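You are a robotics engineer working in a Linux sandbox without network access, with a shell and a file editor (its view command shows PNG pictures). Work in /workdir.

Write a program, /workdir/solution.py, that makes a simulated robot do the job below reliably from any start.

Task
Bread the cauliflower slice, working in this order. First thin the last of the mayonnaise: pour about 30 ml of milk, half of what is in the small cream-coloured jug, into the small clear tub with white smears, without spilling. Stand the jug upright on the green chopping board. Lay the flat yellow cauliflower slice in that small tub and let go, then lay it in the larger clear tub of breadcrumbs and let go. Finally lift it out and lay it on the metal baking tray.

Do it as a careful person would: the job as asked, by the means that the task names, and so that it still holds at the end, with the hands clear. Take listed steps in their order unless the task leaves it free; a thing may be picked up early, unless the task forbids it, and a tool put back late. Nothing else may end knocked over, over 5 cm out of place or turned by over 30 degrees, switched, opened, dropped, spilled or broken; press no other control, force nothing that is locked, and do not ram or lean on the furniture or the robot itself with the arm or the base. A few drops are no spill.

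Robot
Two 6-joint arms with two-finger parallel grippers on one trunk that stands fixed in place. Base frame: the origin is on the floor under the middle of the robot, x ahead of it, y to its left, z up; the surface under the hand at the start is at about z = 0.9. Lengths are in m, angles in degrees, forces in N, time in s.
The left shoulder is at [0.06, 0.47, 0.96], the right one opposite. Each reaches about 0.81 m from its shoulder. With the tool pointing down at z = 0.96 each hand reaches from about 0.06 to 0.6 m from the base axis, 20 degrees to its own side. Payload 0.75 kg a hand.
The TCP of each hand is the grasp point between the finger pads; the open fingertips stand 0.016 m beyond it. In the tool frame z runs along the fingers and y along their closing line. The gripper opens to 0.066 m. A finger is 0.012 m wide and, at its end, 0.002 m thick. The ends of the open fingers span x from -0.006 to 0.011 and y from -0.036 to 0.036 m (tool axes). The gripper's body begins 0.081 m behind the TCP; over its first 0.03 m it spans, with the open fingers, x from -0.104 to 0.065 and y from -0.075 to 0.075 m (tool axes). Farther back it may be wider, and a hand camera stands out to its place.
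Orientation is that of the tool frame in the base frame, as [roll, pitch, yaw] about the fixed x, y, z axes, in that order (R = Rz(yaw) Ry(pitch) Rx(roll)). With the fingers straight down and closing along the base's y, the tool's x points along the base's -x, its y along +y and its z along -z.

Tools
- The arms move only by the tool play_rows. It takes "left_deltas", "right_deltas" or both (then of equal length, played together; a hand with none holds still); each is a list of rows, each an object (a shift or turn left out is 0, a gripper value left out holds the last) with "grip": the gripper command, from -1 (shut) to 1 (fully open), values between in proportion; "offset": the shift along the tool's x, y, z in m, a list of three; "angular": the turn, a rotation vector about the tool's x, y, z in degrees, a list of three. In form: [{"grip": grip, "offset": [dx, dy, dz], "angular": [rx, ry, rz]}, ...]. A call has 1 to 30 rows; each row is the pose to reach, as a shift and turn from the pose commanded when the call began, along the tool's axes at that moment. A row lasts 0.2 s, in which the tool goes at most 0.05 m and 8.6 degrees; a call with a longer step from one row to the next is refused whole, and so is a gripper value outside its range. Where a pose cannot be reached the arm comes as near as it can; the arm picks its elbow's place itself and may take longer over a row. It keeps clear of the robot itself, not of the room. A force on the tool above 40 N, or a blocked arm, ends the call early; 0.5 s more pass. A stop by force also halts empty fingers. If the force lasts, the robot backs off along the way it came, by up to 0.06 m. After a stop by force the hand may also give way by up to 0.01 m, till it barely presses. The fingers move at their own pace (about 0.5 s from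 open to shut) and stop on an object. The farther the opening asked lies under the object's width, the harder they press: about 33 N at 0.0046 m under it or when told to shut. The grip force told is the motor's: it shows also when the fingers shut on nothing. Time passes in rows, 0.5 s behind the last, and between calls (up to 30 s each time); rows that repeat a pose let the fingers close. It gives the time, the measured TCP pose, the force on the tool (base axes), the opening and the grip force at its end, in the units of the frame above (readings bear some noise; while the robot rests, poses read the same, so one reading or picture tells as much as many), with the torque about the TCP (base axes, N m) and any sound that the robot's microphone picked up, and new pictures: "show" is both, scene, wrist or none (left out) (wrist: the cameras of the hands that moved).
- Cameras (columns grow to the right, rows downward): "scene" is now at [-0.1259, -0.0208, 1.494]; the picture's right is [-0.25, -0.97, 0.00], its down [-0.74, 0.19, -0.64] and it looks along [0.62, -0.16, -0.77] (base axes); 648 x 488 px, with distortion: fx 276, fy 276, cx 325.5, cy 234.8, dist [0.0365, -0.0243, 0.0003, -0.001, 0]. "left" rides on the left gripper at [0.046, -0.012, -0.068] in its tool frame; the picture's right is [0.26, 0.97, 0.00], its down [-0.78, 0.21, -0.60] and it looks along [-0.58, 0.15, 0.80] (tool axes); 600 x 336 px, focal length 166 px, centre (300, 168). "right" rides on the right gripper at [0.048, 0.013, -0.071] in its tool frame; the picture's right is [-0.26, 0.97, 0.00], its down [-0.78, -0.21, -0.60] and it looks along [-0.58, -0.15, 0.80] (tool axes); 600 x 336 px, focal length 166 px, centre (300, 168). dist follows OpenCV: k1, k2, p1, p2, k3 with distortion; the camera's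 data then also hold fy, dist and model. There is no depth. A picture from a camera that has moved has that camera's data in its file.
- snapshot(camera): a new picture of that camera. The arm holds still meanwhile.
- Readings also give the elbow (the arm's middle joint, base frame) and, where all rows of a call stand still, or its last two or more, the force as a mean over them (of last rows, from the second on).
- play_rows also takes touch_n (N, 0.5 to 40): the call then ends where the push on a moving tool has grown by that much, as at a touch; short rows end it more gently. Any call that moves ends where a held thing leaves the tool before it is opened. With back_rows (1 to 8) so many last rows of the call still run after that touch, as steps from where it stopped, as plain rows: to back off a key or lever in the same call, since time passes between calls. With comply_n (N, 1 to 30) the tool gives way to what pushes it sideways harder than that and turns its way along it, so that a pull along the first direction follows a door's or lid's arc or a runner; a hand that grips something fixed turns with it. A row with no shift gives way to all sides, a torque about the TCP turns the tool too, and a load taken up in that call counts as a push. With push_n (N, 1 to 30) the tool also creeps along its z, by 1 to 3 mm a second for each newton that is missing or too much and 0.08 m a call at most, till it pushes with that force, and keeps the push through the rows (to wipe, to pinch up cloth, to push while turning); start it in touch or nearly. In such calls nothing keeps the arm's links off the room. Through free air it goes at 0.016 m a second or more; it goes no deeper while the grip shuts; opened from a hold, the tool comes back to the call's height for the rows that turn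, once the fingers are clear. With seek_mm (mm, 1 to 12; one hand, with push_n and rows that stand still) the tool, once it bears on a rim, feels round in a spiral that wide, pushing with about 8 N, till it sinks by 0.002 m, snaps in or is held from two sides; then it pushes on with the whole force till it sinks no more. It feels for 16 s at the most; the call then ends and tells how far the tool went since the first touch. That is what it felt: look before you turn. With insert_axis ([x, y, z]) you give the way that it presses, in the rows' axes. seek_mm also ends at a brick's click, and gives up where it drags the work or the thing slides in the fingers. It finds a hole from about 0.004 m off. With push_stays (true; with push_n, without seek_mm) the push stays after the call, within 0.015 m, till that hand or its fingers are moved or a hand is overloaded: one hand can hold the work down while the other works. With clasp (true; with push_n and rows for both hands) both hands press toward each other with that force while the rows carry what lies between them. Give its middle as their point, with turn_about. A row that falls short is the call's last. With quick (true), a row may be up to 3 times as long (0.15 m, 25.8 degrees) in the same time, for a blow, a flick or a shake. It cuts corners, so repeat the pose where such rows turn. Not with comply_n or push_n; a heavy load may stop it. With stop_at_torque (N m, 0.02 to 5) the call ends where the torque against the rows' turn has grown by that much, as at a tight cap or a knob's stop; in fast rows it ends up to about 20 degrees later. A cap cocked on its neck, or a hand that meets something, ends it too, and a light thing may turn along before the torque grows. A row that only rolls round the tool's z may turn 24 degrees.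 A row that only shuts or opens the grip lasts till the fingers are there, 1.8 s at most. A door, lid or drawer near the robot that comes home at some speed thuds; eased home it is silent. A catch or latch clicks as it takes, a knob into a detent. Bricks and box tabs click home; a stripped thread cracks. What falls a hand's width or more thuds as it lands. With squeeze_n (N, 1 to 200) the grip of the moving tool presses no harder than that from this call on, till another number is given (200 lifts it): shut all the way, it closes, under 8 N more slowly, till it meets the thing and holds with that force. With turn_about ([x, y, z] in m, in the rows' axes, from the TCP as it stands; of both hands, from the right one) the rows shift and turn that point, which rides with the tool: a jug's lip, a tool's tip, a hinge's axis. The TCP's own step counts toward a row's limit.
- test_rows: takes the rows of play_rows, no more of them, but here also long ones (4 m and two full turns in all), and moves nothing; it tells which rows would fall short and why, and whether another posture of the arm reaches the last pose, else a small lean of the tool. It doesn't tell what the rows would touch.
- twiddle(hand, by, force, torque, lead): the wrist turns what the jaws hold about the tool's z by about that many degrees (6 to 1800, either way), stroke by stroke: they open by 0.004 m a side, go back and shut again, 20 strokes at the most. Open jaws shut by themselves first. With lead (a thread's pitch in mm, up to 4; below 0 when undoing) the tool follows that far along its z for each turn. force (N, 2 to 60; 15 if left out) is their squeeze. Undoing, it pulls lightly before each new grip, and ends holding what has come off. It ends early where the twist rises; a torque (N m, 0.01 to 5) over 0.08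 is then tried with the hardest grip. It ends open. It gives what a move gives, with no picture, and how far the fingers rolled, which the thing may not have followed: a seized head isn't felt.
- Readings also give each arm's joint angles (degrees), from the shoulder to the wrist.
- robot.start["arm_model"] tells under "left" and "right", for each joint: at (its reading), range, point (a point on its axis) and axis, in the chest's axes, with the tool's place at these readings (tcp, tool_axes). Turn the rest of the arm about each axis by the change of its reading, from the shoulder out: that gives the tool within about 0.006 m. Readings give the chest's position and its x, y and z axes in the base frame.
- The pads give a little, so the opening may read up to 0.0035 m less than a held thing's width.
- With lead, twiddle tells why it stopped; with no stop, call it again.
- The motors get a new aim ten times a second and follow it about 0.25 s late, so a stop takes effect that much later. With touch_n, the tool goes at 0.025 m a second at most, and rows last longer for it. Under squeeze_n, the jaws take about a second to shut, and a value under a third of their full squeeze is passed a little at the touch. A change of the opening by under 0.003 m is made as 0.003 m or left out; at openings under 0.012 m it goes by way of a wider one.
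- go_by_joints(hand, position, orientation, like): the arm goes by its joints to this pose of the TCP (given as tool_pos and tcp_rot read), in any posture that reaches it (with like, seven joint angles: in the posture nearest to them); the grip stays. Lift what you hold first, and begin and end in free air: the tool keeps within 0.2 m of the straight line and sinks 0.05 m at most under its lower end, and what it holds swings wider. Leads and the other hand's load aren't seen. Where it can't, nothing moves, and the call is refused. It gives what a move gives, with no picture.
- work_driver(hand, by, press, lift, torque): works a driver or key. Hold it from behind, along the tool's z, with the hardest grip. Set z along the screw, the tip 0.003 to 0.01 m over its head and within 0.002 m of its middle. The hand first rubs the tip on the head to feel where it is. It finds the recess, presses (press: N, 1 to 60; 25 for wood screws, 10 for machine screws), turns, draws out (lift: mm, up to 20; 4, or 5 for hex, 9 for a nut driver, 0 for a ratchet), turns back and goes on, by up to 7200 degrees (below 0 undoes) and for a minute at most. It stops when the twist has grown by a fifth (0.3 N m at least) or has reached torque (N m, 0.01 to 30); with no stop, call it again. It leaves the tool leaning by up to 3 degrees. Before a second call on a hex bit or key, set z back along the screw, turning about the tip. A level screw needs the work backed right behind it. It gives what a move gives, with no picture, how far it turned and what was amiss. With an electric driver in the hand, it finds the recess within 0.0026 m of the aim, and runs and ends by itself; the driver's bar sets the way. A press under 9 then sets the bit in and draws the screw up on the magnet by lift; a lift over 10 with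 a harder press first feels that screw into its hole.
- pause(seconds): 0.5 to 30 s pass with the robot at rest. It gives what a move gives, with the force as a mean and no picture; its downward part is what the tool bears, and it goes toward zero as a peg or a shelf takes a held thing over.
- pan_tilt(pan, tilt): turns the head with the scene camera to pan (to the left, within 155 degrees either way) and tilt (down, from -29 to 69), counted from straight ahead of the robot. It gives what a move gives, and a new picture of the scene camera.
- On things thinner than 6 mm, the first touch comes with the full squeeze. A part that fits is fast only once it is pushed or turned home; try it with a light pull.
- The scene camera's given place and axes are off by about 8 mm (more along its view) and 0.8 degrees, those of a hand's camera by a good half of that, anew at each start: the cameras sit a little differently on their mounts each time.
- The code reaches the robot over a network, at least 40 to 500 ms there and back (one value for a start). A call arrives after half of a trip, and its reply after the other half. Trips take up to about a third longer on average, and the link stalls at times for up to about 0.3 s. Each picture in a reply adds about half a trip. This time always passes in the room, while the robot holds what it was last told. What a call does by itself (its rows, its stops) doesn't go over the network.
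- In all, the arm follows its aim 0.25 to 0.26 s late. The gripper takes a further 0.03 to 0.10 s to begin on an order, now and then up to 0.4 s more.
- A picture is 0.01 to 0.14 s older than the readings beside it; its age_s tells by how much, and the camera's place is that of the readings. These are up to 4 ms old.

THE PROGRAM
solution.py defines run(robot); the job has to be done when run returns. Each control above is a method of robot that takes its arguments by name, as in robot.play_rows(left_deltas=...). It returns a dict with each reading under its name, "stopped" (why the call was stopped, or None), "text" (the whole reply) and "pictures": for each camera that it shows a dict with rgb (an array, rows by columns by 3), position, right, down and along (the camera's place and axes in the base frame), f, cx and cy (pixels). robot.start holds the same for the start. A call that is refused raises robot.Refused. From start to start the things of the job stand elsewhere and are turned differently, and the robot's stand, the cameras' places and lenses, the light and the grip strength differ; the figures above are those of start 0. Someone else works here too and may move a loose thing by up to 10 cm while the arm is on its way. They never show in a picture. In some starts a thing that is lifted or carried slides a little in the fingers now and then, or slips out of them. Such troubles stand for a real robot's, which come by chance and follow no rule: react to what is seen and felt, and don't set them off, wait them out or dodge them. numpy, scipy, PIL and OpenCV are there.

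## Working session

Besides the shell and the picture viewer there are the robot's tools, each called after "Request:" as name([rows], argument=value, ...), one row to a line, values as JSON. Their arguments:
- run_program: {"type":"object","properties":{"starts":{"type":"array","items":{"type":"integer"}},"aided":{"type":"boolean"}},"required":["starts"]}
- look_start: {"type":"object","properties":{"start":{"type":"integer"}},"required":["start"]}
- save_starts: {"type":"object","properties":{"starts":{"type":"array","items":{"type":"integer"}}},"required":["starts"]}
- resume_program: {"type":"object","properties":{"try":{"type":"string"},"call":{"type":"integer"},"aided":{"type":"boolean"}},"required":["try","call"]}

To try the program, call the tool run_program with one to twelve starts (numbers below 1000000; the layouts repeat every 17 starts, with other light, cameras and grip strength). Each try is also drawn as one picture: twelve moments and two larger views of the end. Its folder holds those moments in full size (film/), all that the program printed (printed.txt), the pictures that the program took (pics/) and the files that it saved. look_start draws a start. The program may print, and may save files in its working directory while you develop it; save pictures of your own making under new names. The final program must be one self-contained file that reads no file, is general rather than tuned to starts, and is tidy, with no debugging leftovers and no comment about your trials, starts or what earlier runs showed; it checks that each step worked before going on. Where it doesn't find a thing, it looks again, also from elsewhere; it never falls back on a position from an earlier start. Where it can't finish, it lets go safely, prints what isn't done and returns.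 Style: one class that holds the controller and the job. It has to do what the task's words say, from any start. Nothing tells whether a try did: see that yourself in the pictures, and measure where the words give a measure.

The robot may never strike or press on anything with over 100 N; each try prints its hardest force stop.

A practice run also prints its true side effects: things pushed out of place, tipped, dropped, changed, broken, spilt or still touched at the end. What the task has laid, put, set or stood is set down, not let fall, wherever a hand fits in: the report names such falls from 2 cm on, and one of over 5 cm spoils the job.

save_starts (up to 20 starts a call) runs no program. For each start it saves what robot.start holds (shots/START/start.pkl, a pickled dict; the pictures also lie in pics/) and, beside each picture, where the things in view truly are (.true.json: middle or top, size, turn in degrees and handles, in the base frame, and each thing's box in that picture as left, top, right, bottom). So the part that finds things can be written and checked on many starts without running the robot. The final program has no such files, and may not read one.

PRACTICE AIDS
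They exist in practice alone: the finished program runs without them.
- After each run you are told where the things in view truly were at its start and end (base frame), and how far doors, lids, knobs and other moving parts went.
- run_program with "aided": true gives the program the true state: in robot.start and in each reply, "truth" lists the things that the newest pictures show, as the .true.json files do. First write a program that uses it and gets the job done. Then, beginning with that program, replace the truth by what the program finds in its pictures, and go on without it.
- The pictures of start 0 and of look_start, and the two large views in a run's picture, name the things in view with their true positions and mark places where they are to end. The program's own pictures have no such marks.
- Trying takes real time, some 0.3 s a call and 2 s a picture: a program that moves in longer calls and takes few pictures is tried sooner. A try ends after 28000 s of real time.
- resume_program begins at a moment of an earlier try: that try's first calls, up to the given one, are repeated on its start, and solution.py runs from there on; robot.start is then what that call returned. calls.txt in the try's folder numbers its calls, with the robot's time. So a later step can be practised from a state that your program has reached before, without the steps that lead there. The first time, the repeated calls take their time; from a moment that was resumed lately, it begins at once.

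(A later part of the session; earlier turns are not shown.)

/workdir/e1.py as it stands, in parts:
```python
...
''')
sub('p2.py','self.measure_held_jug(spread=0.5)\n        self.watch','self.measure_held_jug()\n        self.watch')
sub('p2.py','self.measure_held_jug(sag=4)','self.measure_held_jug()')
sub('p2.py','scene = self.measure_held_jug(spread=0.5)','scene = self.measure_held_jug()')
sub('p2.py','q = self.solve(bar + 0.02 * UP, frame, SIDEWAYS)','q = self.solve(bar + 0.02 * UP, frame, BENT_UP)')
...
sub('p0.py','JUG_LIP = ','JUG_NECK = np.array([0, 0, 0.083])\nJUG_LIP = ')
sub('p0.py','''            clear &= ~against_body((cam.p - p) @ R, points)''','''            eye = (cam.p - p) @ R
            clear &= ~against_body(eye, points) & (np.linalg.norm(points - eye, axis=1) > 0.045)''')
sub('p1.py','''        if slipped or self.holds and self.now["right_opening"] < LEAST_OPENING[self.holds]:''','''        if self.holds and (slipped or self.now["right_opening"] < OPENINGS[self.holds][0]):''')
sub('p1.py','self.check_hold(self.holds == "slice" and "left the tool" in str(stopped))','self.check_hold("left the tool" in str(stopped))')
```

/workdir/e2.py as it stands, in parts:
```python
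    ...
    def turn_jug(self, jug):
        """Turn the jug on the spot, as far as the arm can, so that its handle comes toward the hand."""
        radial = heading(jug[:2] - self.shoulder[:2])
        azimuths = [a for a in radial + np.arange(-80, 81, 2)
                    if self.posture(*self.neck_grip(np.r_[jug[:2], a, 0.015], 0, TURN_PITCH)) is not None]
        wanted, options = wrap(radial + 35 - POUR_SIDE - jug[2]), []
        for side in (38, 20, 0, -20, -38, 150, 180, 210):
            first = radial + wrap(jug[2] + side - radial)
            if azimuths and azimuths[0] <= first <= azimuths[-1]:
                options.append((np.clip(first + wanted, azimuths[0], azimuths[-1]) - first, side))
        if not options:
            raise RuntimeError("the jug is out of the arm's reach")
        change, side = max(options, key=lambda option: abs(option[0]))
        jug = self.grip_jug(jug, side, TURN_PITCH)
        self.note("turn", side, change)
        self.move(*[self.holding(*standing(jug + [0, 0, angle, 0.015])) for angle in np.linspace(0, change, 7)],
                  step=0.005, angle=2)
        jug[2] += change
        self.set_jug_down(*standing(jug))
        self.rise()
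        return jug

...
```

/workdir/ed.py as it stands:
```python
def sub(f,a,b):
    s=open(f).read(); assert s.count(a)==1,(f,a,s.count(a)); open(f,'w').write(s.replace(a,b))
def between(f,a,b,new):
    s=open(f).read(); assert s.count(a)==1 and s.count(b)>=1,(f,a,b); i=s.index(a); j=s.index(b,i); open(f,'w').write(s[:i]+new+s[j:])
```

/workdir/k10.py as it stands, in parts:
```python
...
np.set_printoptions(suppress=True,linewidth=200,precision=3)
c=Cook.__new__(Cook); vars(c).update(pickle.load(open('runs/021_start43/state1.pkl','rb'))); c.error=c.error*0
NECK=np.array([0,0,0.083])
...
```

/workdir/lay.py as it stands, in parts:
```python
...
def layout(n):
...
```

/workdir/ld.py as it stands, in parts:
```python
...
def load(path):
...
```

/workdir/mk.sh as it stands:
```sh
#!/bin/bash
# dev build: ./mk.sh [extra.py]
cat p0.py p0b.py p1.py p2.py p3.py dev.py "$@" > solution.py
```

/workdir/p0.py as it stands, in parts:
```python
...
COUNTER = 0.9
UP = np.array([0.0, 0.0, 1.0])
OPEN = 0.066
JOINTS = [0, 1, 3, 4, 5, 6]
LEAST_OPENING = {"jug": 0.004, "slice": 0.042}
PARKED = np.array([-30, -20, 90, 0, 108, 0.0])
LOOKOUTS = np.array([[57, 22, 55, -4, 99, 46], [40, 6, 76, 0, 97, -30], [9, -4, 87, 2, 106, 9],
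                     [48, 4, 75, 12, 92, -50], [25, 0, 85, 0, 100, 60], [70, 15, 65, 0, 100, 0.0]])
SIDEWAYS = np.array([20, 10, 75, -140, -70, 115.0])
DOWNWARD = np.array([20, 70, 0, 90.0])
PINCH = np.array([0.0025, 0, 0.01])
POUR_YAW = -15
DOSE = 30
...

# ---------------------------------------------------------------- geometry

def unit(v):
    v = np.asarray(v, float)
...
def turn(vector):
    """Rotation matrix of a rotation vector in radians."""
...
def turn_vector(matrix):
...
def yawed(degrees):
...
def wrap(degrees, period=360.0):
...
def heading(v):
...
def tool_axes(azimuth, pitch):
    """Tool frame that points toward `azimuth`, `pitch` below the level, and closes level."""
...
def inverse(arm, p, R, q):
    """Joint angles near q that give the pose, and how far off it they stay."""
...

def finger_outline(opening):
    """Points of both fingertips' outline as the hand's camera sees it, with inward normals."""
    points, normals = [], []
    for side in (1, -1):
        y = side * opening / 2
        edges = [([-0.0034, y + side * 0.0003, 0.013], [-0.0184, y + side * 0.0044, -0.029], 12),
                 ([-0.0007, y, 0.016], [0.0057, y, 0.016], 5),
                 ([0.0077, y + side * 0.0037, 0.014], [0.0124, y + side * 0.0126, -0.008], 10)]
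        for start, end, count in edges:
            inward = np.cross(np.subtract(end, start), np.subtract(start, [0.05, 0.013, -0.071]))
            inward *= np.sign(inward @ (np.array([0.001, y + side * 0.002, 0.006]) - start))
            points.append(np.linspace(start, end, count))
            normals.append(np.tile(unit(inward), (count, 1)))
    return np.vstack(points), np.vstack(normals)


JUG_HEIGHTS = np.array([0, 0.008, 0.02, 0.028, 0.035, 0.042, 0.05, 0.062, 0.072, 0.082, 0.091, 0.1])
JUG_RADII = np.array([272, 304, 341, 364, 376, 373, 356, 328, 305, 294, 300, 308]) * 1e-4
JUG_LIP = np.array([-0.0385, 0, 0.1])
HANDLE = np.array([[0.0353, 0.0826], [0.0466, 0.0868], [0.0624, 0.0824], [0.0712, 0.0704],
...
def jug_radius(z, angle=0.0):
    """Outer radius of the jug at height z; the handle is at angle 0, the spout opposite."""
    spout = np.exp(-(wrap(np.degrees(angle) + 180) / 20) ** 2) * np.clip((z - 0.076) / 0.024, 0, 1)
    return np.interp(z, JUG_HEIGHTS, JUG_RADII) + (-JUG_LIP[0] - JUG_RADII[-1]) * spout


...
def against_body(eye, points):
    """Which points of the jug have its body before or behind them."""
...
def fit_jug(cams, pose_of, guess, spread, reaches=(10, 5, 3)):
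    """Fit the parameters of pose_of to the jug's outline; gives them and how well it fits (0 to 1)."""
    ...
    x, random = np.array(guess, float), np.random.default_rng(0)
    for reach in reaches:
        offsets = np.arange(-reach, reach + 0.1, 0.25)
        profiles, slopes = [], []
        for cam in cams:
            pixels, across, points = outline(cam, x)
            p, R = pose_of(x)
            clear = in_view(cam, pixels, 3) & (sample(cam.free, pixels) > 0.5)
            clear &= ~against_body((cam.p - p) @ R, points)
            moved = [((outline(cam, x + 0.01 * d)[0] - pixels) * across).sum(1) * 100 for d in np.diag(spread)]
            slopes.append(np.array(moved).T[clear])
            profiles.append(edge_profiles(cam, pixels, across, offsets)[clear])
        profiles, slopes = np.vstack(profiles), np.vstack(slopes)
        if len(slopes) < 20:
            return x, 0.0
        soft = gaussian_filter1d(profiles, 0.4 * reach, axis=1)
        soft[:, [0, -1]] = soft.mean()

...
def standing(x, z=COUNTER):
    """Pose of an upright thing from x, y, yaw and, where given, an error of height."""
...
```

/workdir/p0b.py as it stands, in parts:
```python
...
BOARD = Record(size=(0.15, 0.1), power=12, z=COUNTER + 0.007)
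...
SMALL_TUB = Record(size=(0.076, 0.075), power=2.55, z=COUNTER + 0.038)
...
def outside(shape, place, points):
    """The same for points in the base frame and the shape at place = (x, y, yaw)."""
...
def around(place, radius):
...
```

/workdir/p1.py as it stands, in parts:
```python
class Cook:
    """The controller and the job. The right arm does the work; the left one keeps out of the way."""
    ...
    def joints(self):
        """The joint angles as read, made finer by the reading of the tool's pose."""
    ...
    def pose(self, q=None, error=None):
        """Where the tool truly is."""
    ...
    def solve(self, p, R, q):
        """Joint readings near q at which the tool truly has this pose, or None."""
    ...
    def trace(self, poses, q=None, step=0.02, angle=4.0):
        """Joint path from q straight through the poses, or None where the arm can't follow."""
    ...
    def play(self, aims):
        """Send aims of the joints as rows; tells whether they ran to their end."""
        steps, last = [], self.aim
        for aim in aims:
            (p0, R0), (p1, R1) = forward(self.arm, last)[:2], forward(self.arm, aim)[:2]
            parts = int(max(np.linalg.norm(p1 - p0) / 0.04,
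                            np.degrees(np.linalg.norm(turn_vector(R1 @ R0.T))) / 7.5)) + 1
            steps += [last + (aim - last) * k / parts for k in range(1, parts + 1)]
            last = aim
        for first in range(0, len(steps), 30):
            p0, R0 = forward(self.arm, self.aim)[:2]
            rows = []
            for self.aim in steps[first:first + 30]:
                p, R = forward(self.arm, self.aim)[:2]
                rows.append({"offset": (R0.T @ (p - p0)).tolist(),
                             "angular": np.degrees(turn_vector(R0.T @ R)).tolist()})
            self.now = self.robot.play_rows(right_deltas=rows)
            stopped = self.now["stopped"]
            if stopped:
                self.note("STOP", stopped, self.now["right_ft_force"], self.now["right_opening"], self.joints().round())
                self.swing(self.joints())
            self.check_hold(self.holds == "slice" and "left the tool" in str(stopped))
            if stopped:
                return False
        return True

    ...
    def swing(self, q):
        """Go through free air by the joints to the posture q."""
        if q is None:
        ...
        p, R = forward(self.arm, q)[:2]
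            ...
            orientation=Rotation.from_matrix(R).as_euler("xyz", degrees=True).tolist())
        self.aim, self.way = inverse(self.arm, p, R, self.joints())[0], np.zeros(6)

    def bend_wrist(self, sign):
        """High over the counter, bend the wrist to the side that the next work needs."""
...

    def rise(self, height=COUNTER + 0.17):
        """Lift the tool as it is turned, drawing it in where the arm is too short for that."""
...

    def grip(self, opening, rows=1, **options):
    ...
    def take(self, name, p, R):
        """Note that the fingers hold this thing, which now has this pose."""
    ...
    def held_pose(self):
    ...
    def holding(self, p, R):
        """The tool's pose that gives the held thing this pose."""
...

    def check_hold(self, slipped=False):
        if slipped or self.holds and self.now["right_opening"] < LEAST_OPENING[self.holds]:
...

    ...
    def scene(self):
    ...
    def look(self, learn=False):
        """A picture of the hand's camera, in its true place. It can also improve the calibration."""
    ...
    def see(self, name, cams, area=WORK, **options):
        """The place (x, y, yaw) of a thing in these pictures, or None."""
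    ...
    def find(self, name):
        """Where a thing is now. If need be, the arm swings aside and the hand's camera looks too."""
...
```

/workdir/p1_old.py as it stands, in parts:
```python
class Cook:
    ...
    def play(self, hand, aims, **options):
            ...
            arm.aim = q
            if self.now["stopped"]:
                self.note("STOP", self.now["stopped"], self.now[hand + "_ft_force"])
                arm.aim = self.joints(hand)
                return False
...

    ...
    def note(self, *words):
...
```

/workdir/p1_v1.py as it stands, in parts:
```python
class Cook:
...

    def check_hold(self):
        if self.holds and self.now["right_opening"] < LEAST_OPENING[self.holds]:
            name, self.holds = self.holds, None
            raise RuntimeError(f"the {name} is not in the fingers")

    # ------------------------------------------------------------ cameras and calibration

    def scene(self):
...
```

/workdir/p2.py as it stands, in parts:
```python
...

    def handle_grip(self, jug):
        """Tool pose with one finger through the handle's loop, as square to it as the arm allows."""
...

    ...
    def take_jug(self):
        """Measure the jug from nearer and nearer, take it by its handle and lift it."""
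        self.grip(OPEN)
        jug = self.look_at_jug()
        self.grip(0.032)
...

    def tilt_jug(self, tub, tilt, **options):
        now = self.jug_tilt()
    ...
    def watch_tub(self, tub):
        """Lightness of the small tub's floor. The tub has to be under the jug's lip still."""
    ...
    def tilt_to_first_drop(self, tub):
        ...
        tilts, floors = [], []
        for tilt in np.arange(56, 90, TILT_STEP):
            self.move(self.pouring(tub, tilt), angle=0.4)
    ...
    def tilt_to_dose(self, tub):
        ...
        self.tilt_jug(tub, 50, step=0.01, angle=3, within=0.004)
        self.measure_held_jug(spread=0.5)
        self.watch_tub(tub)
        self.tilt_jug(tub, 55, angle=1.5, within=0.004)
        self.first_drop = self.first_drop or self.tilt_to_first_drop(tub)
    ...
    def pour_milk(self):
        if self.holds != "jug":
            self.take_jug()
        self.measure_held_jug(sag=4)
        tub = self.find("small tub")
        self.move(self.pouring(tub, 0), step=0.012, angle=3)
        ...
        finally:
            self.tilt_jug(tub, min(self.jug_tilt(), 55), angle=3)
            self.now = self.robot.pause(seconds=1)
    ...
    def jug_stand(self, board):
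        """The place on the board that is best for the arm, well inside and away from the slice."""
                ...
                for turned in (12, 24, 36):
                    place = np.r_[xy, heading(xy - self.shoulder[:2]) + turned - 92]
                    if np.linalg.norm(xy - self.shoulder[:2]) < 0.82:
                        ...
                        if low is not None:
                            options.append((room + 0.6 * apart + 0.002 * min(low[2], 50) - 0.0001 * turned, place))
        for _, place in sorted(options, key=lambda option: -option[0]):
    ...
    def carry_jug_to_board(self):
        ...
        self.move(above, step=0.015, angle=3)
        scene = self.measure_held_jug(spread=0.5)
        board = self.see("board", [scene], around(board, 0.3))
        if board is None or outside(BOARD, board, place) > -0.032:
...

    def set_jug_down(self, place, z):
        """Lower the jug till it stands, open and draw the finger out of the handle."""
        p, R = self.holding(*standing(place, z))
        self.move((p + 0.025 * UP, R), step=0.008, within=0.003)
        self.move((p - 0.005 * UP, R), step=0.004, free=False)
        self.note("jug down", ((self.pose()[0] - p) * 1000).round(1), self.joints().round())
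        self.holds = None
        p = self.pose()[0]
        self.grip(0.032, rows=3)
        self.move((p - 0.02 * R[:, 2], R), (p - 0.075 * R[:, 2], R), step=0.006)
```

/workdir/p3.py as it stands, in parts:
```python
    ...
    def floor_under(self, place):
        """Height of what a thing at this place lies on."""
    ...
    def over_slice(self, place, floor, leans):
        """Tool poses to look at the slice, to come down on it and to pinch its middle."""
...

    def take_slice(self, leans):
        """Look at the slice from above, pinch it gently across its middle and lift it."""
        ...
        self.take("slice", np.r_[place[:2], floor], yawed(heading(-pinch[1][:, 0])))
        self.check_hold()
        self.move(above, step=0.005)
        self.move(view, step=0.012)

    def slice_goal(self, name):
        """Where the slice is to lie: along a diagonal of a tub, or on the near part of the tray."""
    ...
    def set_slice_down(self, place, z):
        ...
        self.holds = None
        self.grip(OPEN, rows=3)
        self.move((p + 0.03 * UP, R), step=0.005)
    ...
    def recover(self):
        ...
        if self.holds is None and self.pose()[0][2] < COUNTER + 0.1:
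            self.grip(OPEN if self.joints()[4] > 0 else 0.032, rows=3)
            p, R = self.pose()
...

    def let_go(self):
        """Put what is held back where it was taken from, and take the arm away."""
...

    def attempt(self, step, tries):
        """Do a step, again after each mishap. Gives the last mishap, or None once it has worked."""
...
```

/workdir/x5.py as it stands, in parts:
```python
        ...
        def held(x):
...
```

```bash
cd /workdir && python - <<'EOF'
from ed import *
# ---- p0
sub('p0.py','LEAST_OPENING = {"jug": 0.004, "slice": 0.042}','LEAST_OPENING = {"jug": 0.05, "slice": 0.042}')
sub('p0.py','SIDEWAYS = np.array([20, 10, 75, -140, -70, 115.0])\n','')
between('p0.py','POUR_YAW = -15','\n\n# -------','''POUR_HEADING = 172
DOSE = 30
TILT_STEP = 1.0
TILTS = np.array([55, 60, 64, 68, 70, 72, 74, 76, 78, 80, 82, 84, 86, 90, 100])
KEPT = np.array([166, 141, 119, 96.5, 86, 75.5, 65.5, 56, 46.5, 38, 30, 22.5, 16, 9.5, 1])
''')
sub('p0.py','JUG_LIP = np.array([-0.0385, 0, 0.1])','JUG_WALL = np.c_[JUG_RADII, 0 * JUG_RADII, JUG_HEIGHTS]\nJUG_NECK = np.array([0, 0, 0.083])\nSPOUT = 0.0077')
sub('p0.py','(-JUG_LIP[0] - JUG_RADII[-1]) * spout','SPOUT * spout')
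sub('p0.py','''            clear &= ~against_body((cam.p - p) @ R, points)
''','''            eye = (cam.p - p) @ R
            clear &= ~against_body(eye, points) & (np.linalg.norm(points - eye, axis=1) > 0.045)
''')
sub('p0.py','''

def finger_outline''','''HAND = np.array([[x, 0.075, -0.081] for x in (-0.104, 0.065)] + [[0.02, 0.073, -0.05], [0.015, 0.047, -0.018]])


def finger_outline''')
# ---- p1
sub('p1.py','''                self.swing(self.joints())
            self.check_hold(self.holds == "slice" and "left the tool" in str(stopped))
            if stopped:
                return False
''','''                self.check_hold()
                self.swing(self.joints())
                return False
            self.check_hold()
''')
sub('p1.py','''            stopped = self.now["stopped"]
            if stopped:
                self.note("STOP", stopped,''','''            if self.now["stopped"]:
                self.aim, self.way = self.joints(), np.zeros(6)
                self.note("STOP", self.now["stopped"],''')
sub('p1.py','''        self.aim, self.way = inverse(self.arm, p, R, self.joints())[0], np.zeros(6)
''','''        stopped, self.way = self.now["stopped"], np.zeros(6)
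        self.aim = self.joints() if stopped else inverse(self.arm, p, R, self.joints())[0]
        self.check_hold()
        if stopped:
            self.note("STOP", stopped, self.now["right_ft_force"], self.now["right_opening"], self.joints().round())
            raise RuntimeError("the arm is held up")
''')
between('p1.py','    def bend_wrist','    def rise','''    def bend_wrist_down(self):
        """High over the counter, bring the wrist from its pouring side back to the usual one."""
        if self.joints()[4] < 0:
            self.rise()
            for bend in (-40, 40):
                self.swing(np.array([30, -10, 80, -75, bend, 75.0]))

''')
between('p1.py','    def check_hold','    # -------','''    def check_hold(self):
        slipped = self.holds == "slice" and "left the tool" in str(self.now["stopped"])
        if slipped or self.holds and self.now["right_opening"] < LEAST_OPENING[self.holds]:
            name, self.holds = self.holds, None
            raise RuntimeError(f"the {name} is not in the fingers")

''')
# ---- p2
between('p2.py','    def handle_grip','    def tilt_jug','''    def sideways(self, p, R):
        """Joint angles for a pose in which the wrist bends to the left or right, or None."""
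        radial = heading(p - self.shoulder)
        aside = wrap(heading(R[:, 2]) - radial)
        if abs(aside) > 100:
            return None
        return self.solve(p, R, np.array([radial - 0.4 * aside, 20, 85, -90, -1.3 * aside, 95]))

    def neck_grip(self, jug, azimuth):
        R = tool_axes(azimuth, 25)
        return standing(jug)[0] + JUG_NECK - R @ [0.0025, 0, 0.003], R

    def way_to_neck(self, jug):
        """The azimuth that suits the arm best, of those that keep the fingers off spout and handle."""
        options = []
        for azimuth in jug[2] + np.add.outer([0, 180], [-20, -10, 0, 10, 20]).ravel():
            q = self.sideways(*self.neck_grip(jug, azimuth))
            if q is not None:
                options.append((abs(abs(q[4]) - 30) + max(45 - q[2], 0), azimuth))
        if not options:
            raise RuntimeError("the jug is out of the arm's reach")
        return min(options)[1]

    def look_at_jug(self):
        """Bring the hand before the jug; gives its x, y, yaw and height over the counter."""
        jug = self.find("jug")
        self.rise()
        azimuth = self.way_to_neck(jug)
        for back, pitch in ((0.11, 60), (0.16, 50)):
            view = np.r_[jug[:2], COUNTER + 0.2] - yawed(azimuth) @ [back, 0, 0]
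            q = self.sideways(view, tool_axes(azimuth, pitch))
            if q is not None:
                self.swing(q)
                wrist = self.look(learn=True)
                seen = self.see("jug", [self.scene(), wrist], around(jug, 0.18))
                if seen is not None and np.linalg.norm(seen[:2] - jug[:2]) < 0.03:
                    return np.r_[seen, self.floor_under(seen) - COUNTER]
        raise RuntimeError("the jug is not where it was")

    def take_jug(self):
        """Measure the jug from nearer and nearer, take it by its neck and lift it."""
        self.grip(OPEN)
        jug = self.look_at_jug()
        azimuth = self.way_to_neck(jug)
        for back, shift, spin in ((0.12, 0.012, 5), (0.075, 0.005, 2), (0.045, 0.002, 1)):
            p, R = self.neck_grip(jug, azimuth)
            self.move((p - back * R[:, 2], R), step=0.012, within=0.0015 if back < 0.05 else None)
            before = jug
            jug, fit = fit_jug([self.look()], standing, jug, np.array([shift, shift, spin, 0.002]))
            self.note("jug", jug.round(4), round(fit, 2))
            if fit < 0.55 or np.linalg.norm(jug[:2] - before[:2]) > 3 * shift:
                raise RuntimeError("the jug is not where it was")
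        p, R = self.neck_grip(jug, azimuth)
        self.move((p, R), step=0.006, within=0.0015)
        self.note("at", ((self.pose()[0] - p) @ R * 1000).round(1), self.joints().round())
        self.grip(0, rows=4, squeeze_n=200)
        self.note("grip", self.now["right_opening"], self.now["right_grip_force"])
        if self.now["right_opening"] > 0.064:
            raise RuntimeError("the fingers missed the jug's neck")
        self.places["jug"] = jug[:3]
        self.take("jug", *standing(jug))
        self.check_hold()
        self.move((p + 0.07 * UP, R), step=0.008)

    def measure_held_jug(self):
        """Find how the jug lies in the fingers; tells whether it could be made out."""
        p, R = self.held_pose()
        axes = self.pose()[1]

        def pose_of(x):
            frame = turn(axes @ np.radians(x[3:])) @ R
            return p + R @ JUG_NECK + axes @ x[:3] - frame @ JUG_NECK, frame

        cams = [self.look(), self.scene()]
        for wider in (1, 2, 4):
            x, fit = fit_jug(cams, pose_of, np.zeros(6), wider * np.array([0.005, 0.0015, 0.003, 2, 4, 2]),
                             (16, 8, 4, 3))
            self.note("held", np.round(x[:3] * 1000, 1), np.round(x[3:], 1), round(fit, 2))
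            if fit > 0.55:
                self.take("jug", *pose_of(x))
                return True
        return False

    def hold_jug(self):
        """Have the jug firmly in the hand, with the wrist bent to the left. A poor grip is taken anew."""
        if self.holds != "jug":
            self.take_jug()
        seen = self.measure_held_jug()
        neck = self.held[0] + self.held[1] @ JUG_NECK
        if not seen or np.linalg.norm(neck - [0.0025, 0, 0.003]) > 0.009 or self.held_pose()[1][2, 2] < 0.985:
            self.put_back()
            raise RuntimeError("the jug doesn't sit well in the fingers")
        if self.joints()[4] > 0:
            p, R = self.pose()
            self.swing(self.sideways(p, yawed(heading(p - self.shoulder) + 30 - heading(R[:, 2])) @ R))

    def pouring(self, tub, tilt):
        """Tool pose with the jug's lip over the tub, and jug and hand just above the rim.

        The jug tilts toward the lower finger, so that its weight doesn't twist it in the grip.
        """
        lean = yawed(POUR_HEADING) @ turn([0, np.radians(tilt), 0])
        foot = np.r_[tub[:2], 0] - yawed(POUR_HEADING) @ [0.006, 0, 0] - lean @ JUG_WALL[-1]
        p, R = self.holding(foot, lean @ yawed(15 - heading(self.held[1][1])))
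        lowest = min(foot[2] + (JUG_WALL @ lean[2]).min() - np.interp(tilt, (0, 50), (0.042, 0.022)),
                     p[2] + (HAND @ R[2]).min() - 0.012)
        return p + (SMALL_TUB.z - lowest) * UP, R

    def jug_tilt(self):
        """How far the held jug leans the way it pours."""
        ahead, _, up = self.held_pose()[1][:, 2] @ yawed(POUR_HEADING)
        return np.degrees(np.arctan2(ahead, up))

''')
sub('p2.py','np.arange(56, 90, TILT_STEP)','np.arange(63, 92, TILT_STEP)')
sub('p2.py','''        self.measure_held_jug(spread=0.5)
        self.watch_tub(tub)
        self.tilt_jug(tub, 55, angle=1.5, within=0.004)''','''        self.measure_held_jug()
        self.watch_tub(tub)
        self.tilt_jug(tub, 62, angle=1.5, within=0.004)''')
sub('p2.py','''        if self.holds != "jug":
            self.take_jug()
        self.measure_held_jug(sag=4)
''','''        self.hold_jug()
''')
sub('p2.py','min(self.jug_tilt(), 55)','min(self.jug_tilt(), 60)')
sub('p2.py','heading(xy - self.shoulder[:2]) + turned - 92]','heading(xy - self.shoulder[:2]) + turned - heading(self.held[1][2])]')
sub('p2.py','''        if self.holds != "jug":
            self.take_jug()
        board =''','''        if self.holds != "jug":
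            self.hold_jug()
        board =''')
sub('p2.py','''        scene = self.measure_held_jug(spread=0.5)
        board = self.see("board", [scene], around(board, 0.3))''','''        self.measure_held_jug()
        board = self.see("board", [self.scene()], around(board, 0.3))''')
s=open('p2.py').read(); i=s.index('    def set_jug_down')
open('p2.py','w').write(s[:i]+'''    def set_jug_down(self, place, z):
        """Lower the jug till it stands, open and draw the fingers back."""
        p, R = self.holding(*standing(place, z))
        self.move((p + 0.02 * UP, R), step=0.008, within=0.003)
        self.move((p - 0.004 * UP, R), step=0.004, free=False)
        self.note("jug down", ((self.pose()[0] - p) * 1000).round(1), self.joints().round())
        self.holds = None
        p = self.pose()[0]
        self.grip(OPEN, rows=3)
        self.move((p - 0.02 * R[:, 2], R), (p - 0.085 * R[:, 2], R), step=0.006)
''')
# ---- p3
sub('p3.py','''        self.grip(OPEN)
        self.bend_wrist(1)''','''        self.grip(OPEN)
        self.bend_wrist_down()''')
sub('p3.py','OPEN if self.joints()[4] > 0 else 0.032, rows=3','OPEN, rows=3')
between('p3.py','    def let_go','    def attempt','''    def put_back(self):
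        """Set the held thing down where it was taken from."""
        place = self.places[self.holds]
        z = self.floor_under(place)
        p, R = self.holding(*standing(place, z))
        self.move((p + 0.06 * UP, R), step=0.012, angle=3)
        (self.set_jug_down if self.holds == "jug" else self.set_slice_down)(place, z)

    def let_go(self):
        if self.holds:
            self.put_back()
        self.bend_wrist_down()
        self.rise()
        self.swing(PARKED)

''')
EOF
./mk.sh; cat > k11.py <<'EOF'
from ld import *
from lay import layout
np.set_printoptions(suppress=True,linewidth=200,precision=3)
c=Cook.__new__(Cook); vars(c).update(pickle.load(open('runs/021_start43/state1.pkl','rb'))); c.error=c.error*0
Q=[LOOKOUTS[2]]; c.joints=lambda:Q[0]
def move(*poses,**k):
    path=c.trace(poses,Q[0]); Q[0]=path[-1]; return path
for n,yaw in [(n,0) for n in (0,1,3,5,6,8,10,14,15)]+[(0,y) for y in (20,45,70,100,135,160)]:
  try:
    L=layout(n); jug=np.r_[L['jug'][:2]-[0.02,0],yaw,0]; az=c.way_to_neck(jug); c.places={'slice':L['slice']}
    view = np.r_[jug[:2], COUNTER + 0.2] - yawed(az) @ [0.11, 0, 0]; Q[0]=c.sideways(view,tool_axes(az,60)); print(n,yaw,'az',az,'view',Q[0].round(),end=' ')
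    p,R=c.neck_grip(jug,az); pa=move((p-0.12*R[:,2],R),(p,R)); print('grip',Q[0].round(),np.abs(pa[:,4]).min().round(),end=' '); c.take('jug',*standing(jug))
    move((p+0.07*UP,R))
    if Q[0][4]>0:
        p,R=c.pose(); Q[0]=c.sideways(p, yawed(heading(p - c.shoulder) + 30 - heading(R[:, 2])) @ R)
    pa=move(*[c.pouring(L['tub'],t) for t in (0,15,30,45,60,75,92,60,45,30,15,0)]); print('pour',pa.min(0).round()[2:],pa.max(0).round()[2:],end=' ')
    place,above=c.jug_stand(L['board']); pa=move(above,c.holding(*standing(place,BOARD.z))); print('board',Q[0].round(),round(-outside(BOARD,L['board'],place),3))
  except Exception as e: print('FAIL',repr(e))
EOF
python k11.py
```

```text
0 0 az 20.0 view [ 56.  15.  68. -18.  73.  38.] grip [ 54.  26.  90. -85.  31. 100.] 31.0 pour [  83. -114.  -76.  -61.] [128. -51. -35.  95.] board [  65.   45.   55. -137.  -21.  132.] 0.08
1 0 az 20.0 view [ 52.   6.  80. -16.  69.  34.] grip [ 50.  19. 101. -94.  27. 108.] 27.0 pour [  93. -115.  -83.  -56.] [139. -63. -45.  90.] board [  59.   41.   62. -130.  -19.  125.] 0.087
3 0 az 20.0 view [ 56.  15.  68. -18.  73.  38.] grip [ 54.  26.  90. -85.  31. 100.] 31.0 pour [  85. -111.  -70.  -77.] [148. -29. -27.  95.] board [  71.   47.   52. -139.  -22.  135.] 0.057
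5 0 az 10.0 view [ 46.   9.  75. -18.  71.  38.] grip [ 44.  22.  97. -89.  31. 105.] 31.0 pour [  90. -117.  -89.  -52.] [135. -72. -45.  91.] board [  54.   40.   64. -128.  -19.  123.] 0.087
6 0 az 10.0 view [ 46.  -4.  93. -19.  68.  40.] grip [  44.   11.  115. -100.   31.  117.] 31.0 pour [ 106. -117.  -89.  -52.] [147. -73. -46.  83.] board [ 53.  26.  88. -96. -15.  89.] 0.087
8 0 az 10.0 view [ 51.  18.  64. -20.  76.  42.] grip [ 48.  28.  87. -81.  35.  98.] 35.0 pour [  68. -117.  -87.  -49.] [116. -68. -44.  96.] board [  59.   46.   53. -139.  -22.  134.] 0.087
10 0 az 20.0 view [ 52.   6.  80. -16.  69.  34.] grip [ 50.  19. 101. -94.  27. 108.] 27.0 pour [  94. -113.  -78.  -61.] [151. -52. -37.  90.] board [  57.   45.   55. -137.  -21.  132.] 0.1
14 0 az 20.0 view [ 56.  15.  68. -18.  73.  38.] grip [ 54.  26.  90. -85.  31. 100.] 31.0 pour [  83. -114.  -76.  -61.] [128. -51. -35.  95.] board [  59.   47.   51. -140.  -23.  136.] 0.087
15 0 az 20.0 view [ 56.  15.  68. -18.  73.  38.] grip [ 54.  26.  90. -85.  31. 100.] 31.0 pour [  83. -115.  -77.  -60.] [129. -53. -36.  95.] board [  69.   49.   47. -143.  -24.  138.] 0.042
0 20 az 20.0 view [ 56.  15.  68. -18.  73.  38.] grip [ 54.  26.  90. -85.  31. 100.] 31.0 pour [  83. -114.  -76.  -61.] [128. -51. -35.  95.] board [  65.   45.   55. -137.  -21.  132.] 0.08
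0 45 az 65.0 view [  34.   13.   70. -164.  -71.  148.] grip [ 36.  25.  92. -92. -26.  79.] 26.0 pour [  87. -114.  -76.  -61.] [128. -51. -34.  99.] board [  65.   45.   55. -137.  -21.  132.] 0.08
0 70 az 70.0 view [  32.   15.   67. -162.  -74.  141.] grip [ 35.  26.  90. -96. -32.  80.] 32.0 pour [  85. -114.  -76.  -61.] [128. -51. -35.  96.] board [  65.   45.   55. -137.  -21.  132.] 0.08
0 100 az 80.0 view [  29.   21.   58. -157.  -81.  129.] grip [  32.   30.   83. -103.  -44.   82.] 44.0 pour [  79. -114.  -76.  -61.] [128. -51. -35.  94.] board [  65.   45.   55. -137.  -21.  132.] 0.08
FAIL AttributeError("'NoneType' object has no attribute 'round'")
0 160 az 360.0 view [ 62.  29.  46. -26.  90.  58.] grip [ 59.  34.  76. -73.  55.  98.] 55.0 pour [  82. -114.  -76.  -61.] [128. -51. -35.  95.] board [  65.   45.   55. -137.  -21.  132.] 0.08
```

```bash
cd /workdir && python - <<'EOF'
from ed import *
sub('p2.py','''        azimuth = self.way_to_neck(jug)
        for back, pitch''','''        radial = heading(jug[:2] - self.shoulder[:2])
        azimuth = radial + np.clip(wrap(self.way_to_neck(jug) - radial), -28, 28)
        for back, pitch''')
sub('p2.py','''                            options.append((room + 0.6 * apart + 0.002 * min(low[2], 50) - 0.0001 * turned, place))''',
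'''                            ease = min(low[2], 50) + min(abs(low[4]), 24) / 2 - turned / 20
                            options.append((room + 0.6 * apart + 0.002 * ease, place))''')
between('p3.py','    def take_slice','    def slice_goal','''    def look_at_slice(self, place, floor, learn=False):
        """The slice's place as the hand's camera sees it, and how far its ends lie from where they were thought."""
        seen = self.see("slice", [self.look(learn)], around(place, 0.14), z=floor + 0.014)
        if seen is None:
            raise RuntimeError("the slice is not where it was")
        return seen, np.linalg.norm(seen[:2] - place[:2]) + 0.03 * abs(np.radians(wrap(seen[2] - place[2], 180)))

    def come_over_slice(self, leans):
        """Bring the open fingers just over the slice's middle, looking on the way. Gives its place."""
        place = self.find("slice")
        for _ in range(4):
            floor = self.floor_under(place)
            q, (view, _, _) = self.over_slice(place, floor, leans)
            if np.linalg.norm(self.pose()[0] - view[0]) > 0.08 or self.trace([view]) is None:
                self.rise()
                inward = unit((self.shoulder - view[0]) * [1, 1, 0])
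                self.swing(self.solve(view[0] + 0.05 * (UP + inward), view[1], q))
            self.move(view)
            place, change = self.look_at_slice(place, floor, learn=len(self.views) < 8)
            _, (view, above, _) = self.over_slice(place, floor, leans)
            if change > 0.03 or np.linalg.norm(turn_vector(above[1] @ self.pose()[1].T)) > 1:
                continue
            self.move(above, step=0.012, within=0.002)
            seen, change = self.look_at_slice(place, floor)
            self.note("above", ((seen - place)[:2] @ yawed(place[2])[:2, :2] * 1000).round(1), round(wrap(seen[2] - place[2], 180), 1))
            if change < 0.01:
                return place
            self.move(view, step=0.012)
            place = seen
        raise RuntimeError("the slice doesn't stay in its place")

    def take_slice(self, leans):
        """Pinch the slice gently across its middle and lift it."""
        self.grip(OPEN)
        self.bend_wrist_down()
        place = self.come_over_slice(leans)
        floor = self.floor_under(place)
        _, (view, above, pinch) = self.over_slice(place, floor, leans)
        self.move(pinch, step=0.005, free=False)
        off = self.pose()[0] - pinch[0]
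        self.note("pinch", (off * 1000).round(1), self.joints().round())
        if off[2] > 0.007:
            raise RuntimeError("a finger came down on the slice")
        self.grip(0, rows=8, squeeze_n=5.5)
        self.note("grip", self.now["right_opening"], self.now["right_grip_force"])
        self.take("slice", np.r_[place[:2], floor], yawed(heading(-pinch[1][:, 0])))
        self.check_hold()
        self.move(above, step=0.005)
        self.move(view, step=0.012)

''')
EOF
./mk.sh; python k11.py | cut -c1-200 | tail -8
```

```text
14 0 az 20.0 view [ 56.  15.  68. -18.  73.  38.] grip [ 54.  26.  90. -85.  31. 100.] 31.0 pour [  83. -114.  -76.  -61.] [128. -51. -35.  95.] board [  59.   47.   51. -140.  -23.  136.] 0.087
15 0 az 20.0 view [ 56.  15.  68. -18.  73.  38.] grip [ 54.  26.  90. -85.  31. 100.] 31.0 pour [  83. -115.  -77.  -60.] [129. -53. -36.  95.] board [  69.   49.   47. -143.  -24.  138.] 0.042
0 20 az 20.0 view [ 56.  15.  68. -18.  73.  38.] grip [ 54.  26.  90. -85.  31. 100.] 31.0 pour [  83. -114.  -76.  -61.] [128. -51. -35.  95.] board [  65.   45.   55. -137.  -21.  132.] 0.08
0 45 az 65.0 view [  34.   13.   70. -164.  -71.  148.] grip [ 36.  25.  92. -92. -26.  79.] 26.0 pour [  87. -114.  -76.  -61.] [128. -51. -34.  99.] board [  65.   45.   55. -137.  -21.  132.] 0.08
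0 70 az 70.0 view [  32.   15.   67. -162.  -74.  141.] grip [ 35.  26.  90. -96. -32.  80.] 32.0 pour [  85. -114.  -76.  -61.] [128. -51. -35.  96.] board [  65.   45.   55. -137.  -21.  132.] 0.08
0 100 az 80.0 view [  29.   21.   58. -157.  -81.  129.] grip [  32.   30.   83. -103.  -44.   82.] 44.0 pour [  79. -114.  -76.  -61.] [128. -51. -35.  94.] board [  65.   45.   55. -137.  -21.  132.
FAIL AttributeError("'NoneType' object has no attribute 'round'")
0 160 az 360.0 view [ 62.  29.  46. -26.  90.  58.] grip [ 59.  34.  76. -73.  55.  98.] 55.0 pour [  82. -114.  -76.  -61.] [128. -51. -35.  95.] board [  65.   45.   55. -137.  -21.  132.] 0.08
```

Request:
run_program(starts=[43,48,52,59,41], aided=true)

```text
start 43: the program ran to its end; ended at 89 s after 49 calls; force stops 0; side effects: none; picture: runs/028_start43/film.png
truly, at the start (base frame, m): milk jug middle [0.518, -0.14, 0.95], turned 0.0 degrees; mayonnaise tub middle [0.424, -0.279, 0.92], turned 173.0 degrees; chopping board top [0.488, 0.159, 0.907], turned 2.0 degrees; narrow cauliflower slice middle [0.283, -0.084, 0.908], turned -25.0 degrees; mayo tub top [0.424, -0.279, 0.904], turned 173.0 degrees; crumb tub top [0.332, -0.525, 0.904], turned 173.0 degrees; tray top [0.67, -0.35, 0.904], turned -90.0 degrees; crumb tub middle [0.332, -0.525, 0.926], turned 173.0 degrees; top right drawer unit drawer middle [0.459, -0.5, 0.781], slid to 0.0 (shut 0.0, open 0.475); baking tray middle [0.67, -0.35, 0.909], turned -90.0 degrees; chopping board middle [0.488, 0.159, 0.903], turned 2.0 degrees
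truly, at the end (base frame, m): milk jug middle [0.516, -0.138, 0.95], turned 4.0 degrees; mayonnaise tub middle [0.424, -0.279, 0.92], turned 173.0 degrees; chopping board top [0.488, 0.159, 0.907], turned 2.0 degrees; narrow cauliflower slice middle [0.283, -0.084, 0.908], turned -25.0 degrees; mayo tub top [0.424, -0.279, 0.904], turned 173.0 degrees; crumb tub top [0.332, -0.525, 0.904], turned 173.0 degrees; tray top [0.67, -0.35, 0.904], turned -90.0 degrees; crumb tub middle [0.332, -0.525, 0.926], turned 173.0 degrees; kitchen scale tare button middle [0.534, 0.755, 0.919], slid to -0.0 (shut 0.0, open 0.002); top right drawer unit drawer middle [0.459, -0.5, 0.781], slid to 0.0 (shut 0.0, open 0.475)
truly, parts that move: top right drawer unit drawer slides from 0 (shut) to 475 (open) mm: 0 at the start, 0 to 0 on the way, 0 at the end; kitchen scale tare button slides from 0 (shut) to 2 (open) mm: -0 at the start, -0 to -0 on the way, -0 at the end
58.7 MISHAP it found no way there; nothing moved
61.8 MISHAP it found no way there; nothing moved
61.8 MISHAP it found no way there; nothing moved
61.8 MISHAP it found no way there; nothing moved
61.8 MISHAP it found no way there; nothing moved
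Not done, as it found no way there; nothing moved: pour the milk into the small tub; stand the jug on the board; lay the slice in the small tub; lay the slice in the breadcrumbs; lay the slice on the tray

start 48: the program ran to its end; ended at 123 s after 77 calls; force stops 0; side effects: none; picture: runs/028_start48/film.png
truly, at the start (base frame, m): milk jug middle [0.518, -0.04, 0.95], turned 0.0 degrees; mayonnaise tub middle [0.42, -0.17, 0.92], turned -90.0 degrees; chopping board top [0.464, 0.231, 0.907], turned 8.0 degrees; narrow cauliflower slice middle [0.311, -0.012, 0.908], turned -153.0 degrees; mayo tub top [0.42, -0.17, 0.904], turned -90.0 degrees; crumb tub top [0.35, -0.386, 0.904], turned -74.0 degrees; tray top [0.67, -0.25, 0.904], turned -90.0 degrees; crumb tub middle [0.35, -0.386, 0.926], turned -74.0 degrees; chopping board middle [0.464, 0.231, 0.903], turned 8.0 degrees; baking tray middle [0.67, -0.25, 0.909], turned -90.0 degrees; top right drawer unit drawer middle [0.459, -0.4, 0.781], slid to 0.0 (shut 0.0, open 0.475)
truly, at the end (base frame, m): milk jug middle [0.498, -0.045, 0.95], turned 15.0 degrees; mayonnaise tub middle [0.42, -0.17, 0.92], turned -90.0 degrees; chopping board top [0.464, 0.231, 0.907], turned 8.0 degrees; narrow cauliflower slice middle [0.311, -0.012, 0.908], turned -153.0 degrees; mayo tub top [0.42, -0.17, 0.904], turned -90.0 degrees; crumb tub top [0.35, -0.386, 0.904], turned -74.0 degrees; tray top [0.67, -0.25, 0.904], turned -90.0 degrees; crumb tub middle [0.35, -0.386, 0.926], turned -74.0 degrees
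truly, parts that move: top right drawer unit drawer slides from 0 (shut) to 475 (open) mm: 0 at the start, 0 to 0 on the way, 0 at the end; kitchen scale tare button slides from 0 (shut) to 2 (open) mm: -0 at the start, -0 to -0 on the way, -0 at the end
60.7 MISHAP it found no way there; nothing moved
78.4 MISHAP the jug doesn't sit well in the fingers
102.8 MISHAP it found no way there; nothing moved
105.0 MISHAP it found no way there; nothing moved
105.0 MISHAP it found no way there; nothing moved
Not done, as it found no way there; nothing moved: pour the milk into the small tub; stand the jug on the board; lay the slice in the small tub; lay the slice in the breadcrumbs; lay the slice on the tray

start 52: the program ran to its end; ended at 84 s after 52 calls; force stops 0; side effects: none; picture: runs/028_start52/film.png
truly, at the start (base frame, m): milk jug middle [0.518, -0.09, 0.95], turned 0.0 degrees; mayonnaise tub middle [0.388, -0.246, 0.92], turned -84.0 degrees; chopping board top [0.404, 0.243, 0.907], turned -79.0 degrees; narrow cauliflower slice middle [0.386, -0.063, 0.908], turned -120.0 degrees; mayo tub top [0.388, -0.246, 0.904], turned -84.0 degrees; crumb tub top [0.362, -0.522, 0.904], turned -123.0 degrees; tray top [0.67, -0.3, 0.904], turned -90.0 degrees; crumb tub middle [0.362, -0.522, 0.926], turned -123.0 degrees; chopping board middle [0.404, 0.243, 0.903], turned -79.0 degrees; baking tray middle [0.67, -0.3, 0.909], turned -90.0 degrees; top right drawer unit drawer middle [0.459, -0.45, 0.781], slid to 0.0 (shut 0.0, open 0.475)
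truly, at the end (base frame, m): milk jug middle [0.513, -0.091, 0.95], turned 0.0 degrees; mayonnaise tub middle [0.388, -0.246, 0.92], turned -84.0 degrees; chopping board top [0.404, 0.243, 0.907], turned -79.0 degrees; narrow cauliflower slice middle [0.386, -0.063, 0.908], turned -120.0 degrees; mayo tub top [0.388, -0.246, 0.904], turned -84.0 degrees; crumb tub top [0.362, -0.522, 0.904], turned -123.0 degrees; tray top [0.67, -0.3, 0.904], turned -90.0 degrees; crumb tub middle [0.362, -0.522, 0.926], turned -123.0 degrees; kitchen scale tare button middle [0.534, 0.805, 0.919], slid to -0.0 (shut 0.0, open 0.002); top right drawer unit drawer middle [0.459, -0.45, 0.781], slid to 0.0 (shut 0.0, open 0.475)
truly, parts that move: top right drawer unit drawer slides from 0 (shut) to 475 (open) mm: 0 at the start, 0 to 0 on the way, 0 at the end; kitchen scale tare button slides from 0 (shut) to 2 (open) mm: -0 at the start, -0 to -0 on the way, -0 at the end
58.9 MISHAP it found no way there; nothing moved
61.2 MISHAP it found no way there; nothing moved
61.2 MISHAP it found no way there; nothing moved
61.2 MISHAP it found no way there; nothing moved
61.2 MISHAP it found no way there; nothing moved
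Not done, as it found no way there; nothing moved: pour the milk into the small tub; stand the jug on the board; lay the slice in the small tub; lay the slice in the breadcrumbs; lay the slice on the tray

start 59: the program ran to its end; ended at 82 s after 51 calls; force stops 0; side effects: none; picture: runs/028_start59/film.png
truly, at the start (base frame, m): milk jug middle [0.568, -0.09, 0.95], turned 0.0 degrees; mayonnaise tub middle [0.496, -0.221, 0.92], turned -180.0 degrees; chopping board top [0.438, 0.248, 0.907], turned -155.0 degrees; narrow cauliflower slice middle [0.33, -0.052, 0.908], turned -93.0 degrees; mayo tub top [0.496, -0.221, 0.904], turned -180.0 degrees; crumb tub top [0.402, -0.524, 0.904], turned -94.0 degrees; tray top [0.72, -0.3, 0.904], turned -90.0 degrees; crumb tub middle [0.402, -0.524, 0.926], turned -94.0 degrees; chopping board middle [0.438, 0.248, 0.903], turned -155.0 degrees
truly, at the end (base frame, m): milk jug middle [0.558, -0.09, 0.95], turned 6.0 degrees; mayonnaise tub middle [0.496, -0.221, 0.92], turned -180.0 degrees; chopping board top [0.438, 0.248, 0.907], turned -155.0 degrees; narrow cauliflower slice middle [0.33, -0.052, 0.908], turned -93.0 degrees; mayo tub top [0.496, -0.221, 0.904], turned -180.0 degrees; crumb tub top [0.402, -0.524, 0.904], turned -94.0 degrees; tray top [0.72, -0.3, 0.904], turned -90.0 degrees; crumb tub middle [0.402, -0.524, 0.926], turned -94.0 degrees; kitchen scale tare button middle [0.584, 0.805, 0.919], slid to -0.0 (shut 0.0, open 0.002)
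truly, parts that move: kitchen scale tare button slides from 0 (shut) to 2 (open) mm: -0 at the start, -0 to -0 on the way, -0 at the end; top right drawer unit drawer slides from 0 (shut) to 475 (open) mm: 0 at the start, 0 to 0 on the way, 0 at the end
58.7 MISHAP it found no way there; nothing moved
60.9 MISHAP it found no way there; nothing moved
60.9 MISHAP it found no way there; nothing moved
60.9 MISHAP it found no way there; nothing moved
60.9 MISHAP it found no way there; nothing moved
Not done, as it found no way there; nothing moved: pour the milk into the small tub; stand the jug on the board; lay the slice in the small tub; lay the slice in the breadcrumbs; lay the slice on the tray

start 41: the program ran to its end; ended at 90 s after 49 calls; force stops 0; side effects: none; picture: runs/028_start41/film.png
truly, at the start (base frame, m): milk jug middle [0.568, -0.14, 0.95], turned 0.0 degrees; mayonnaise tub middle [0.376, -0.294, 0.92], turned 179.0 degrees; chopping board top [0.441, 0.23, 0.907], turned 162.0 degrees; narrow cauliflower slice middle [0.36, -0.097, 0.908], turned 66.0 degrees; mayo tub top [0.376, -0.294, 0.904], turned 179.0 degrees; crumb tub top [0.381, -0.521, 0.904], turned 9.0 degrees; tray top [0.72, -0.35, 0.904], turned -90.0 degrees; crumb tub middle [0.381, -0.521, 0.926], turned 9.0 degrees; chopping board middle [0.441, 0.23, 0.903], turned 162.0 degrees; top right drawer unit drawer middle [0.509, -0.5, 0.781], slid to 0.0 (shut 0.0, open 0.475)
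truly, at the end (base frame, m): milk jug middle [0.562, -0.14, 0.95], turned 3.0 degrees; mayonnaise tub middle [0.376, -0.294, 0.92], turned 179.0 degrees; chopping board top [0.441, 0.23, 0.907], turned 162.0 degrees; narrow cauliflower slice middle [0.36, -0.097, 0.908], turned 66.0 degrees; mayo tub top [0.376, -0.294, 0.904], turned 179.0 degrees; crumb tub top [0.381, -0.521, 0.904], turned 9.0 degrees; tray top [0.72, -0.35, 0.904], turned -90.0 degrees; crumb tub middle [0.381, -0.521, 0.926], turned 9.0 degrees; kitchen scale tare button middle [0.584, 0.755, 0.919], slid to -0.0 (shut 0.0, open 0.002)
truly, parts that move: top right drawer unit drawer slides from 0 (shut) to 475 (open) mm: 0 at the start, 0 to 0 on the way, 0 at the end; kitchen scale tare button slides from 0 (shut) to 2 (open) mm: -0 at the start, -0 to -0 on the way, -0 at the end
60.7 MISHAP it found no way there; nothing moved
63.4 MISHAP it found no way there; nothing moved
63.4 MISHAP it found no way there; nothing moved
63.4 MISHAP it found no way there; nothing moved
63.4 MISHAP it found no way there; nothing moved
Not done, as it found no way there; nothing moved: pour the milk into the small tub; stand the jug on the board; lay the slice in the small tub; lay the slice in the breadcrumbs; lay the slice on the tray
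```

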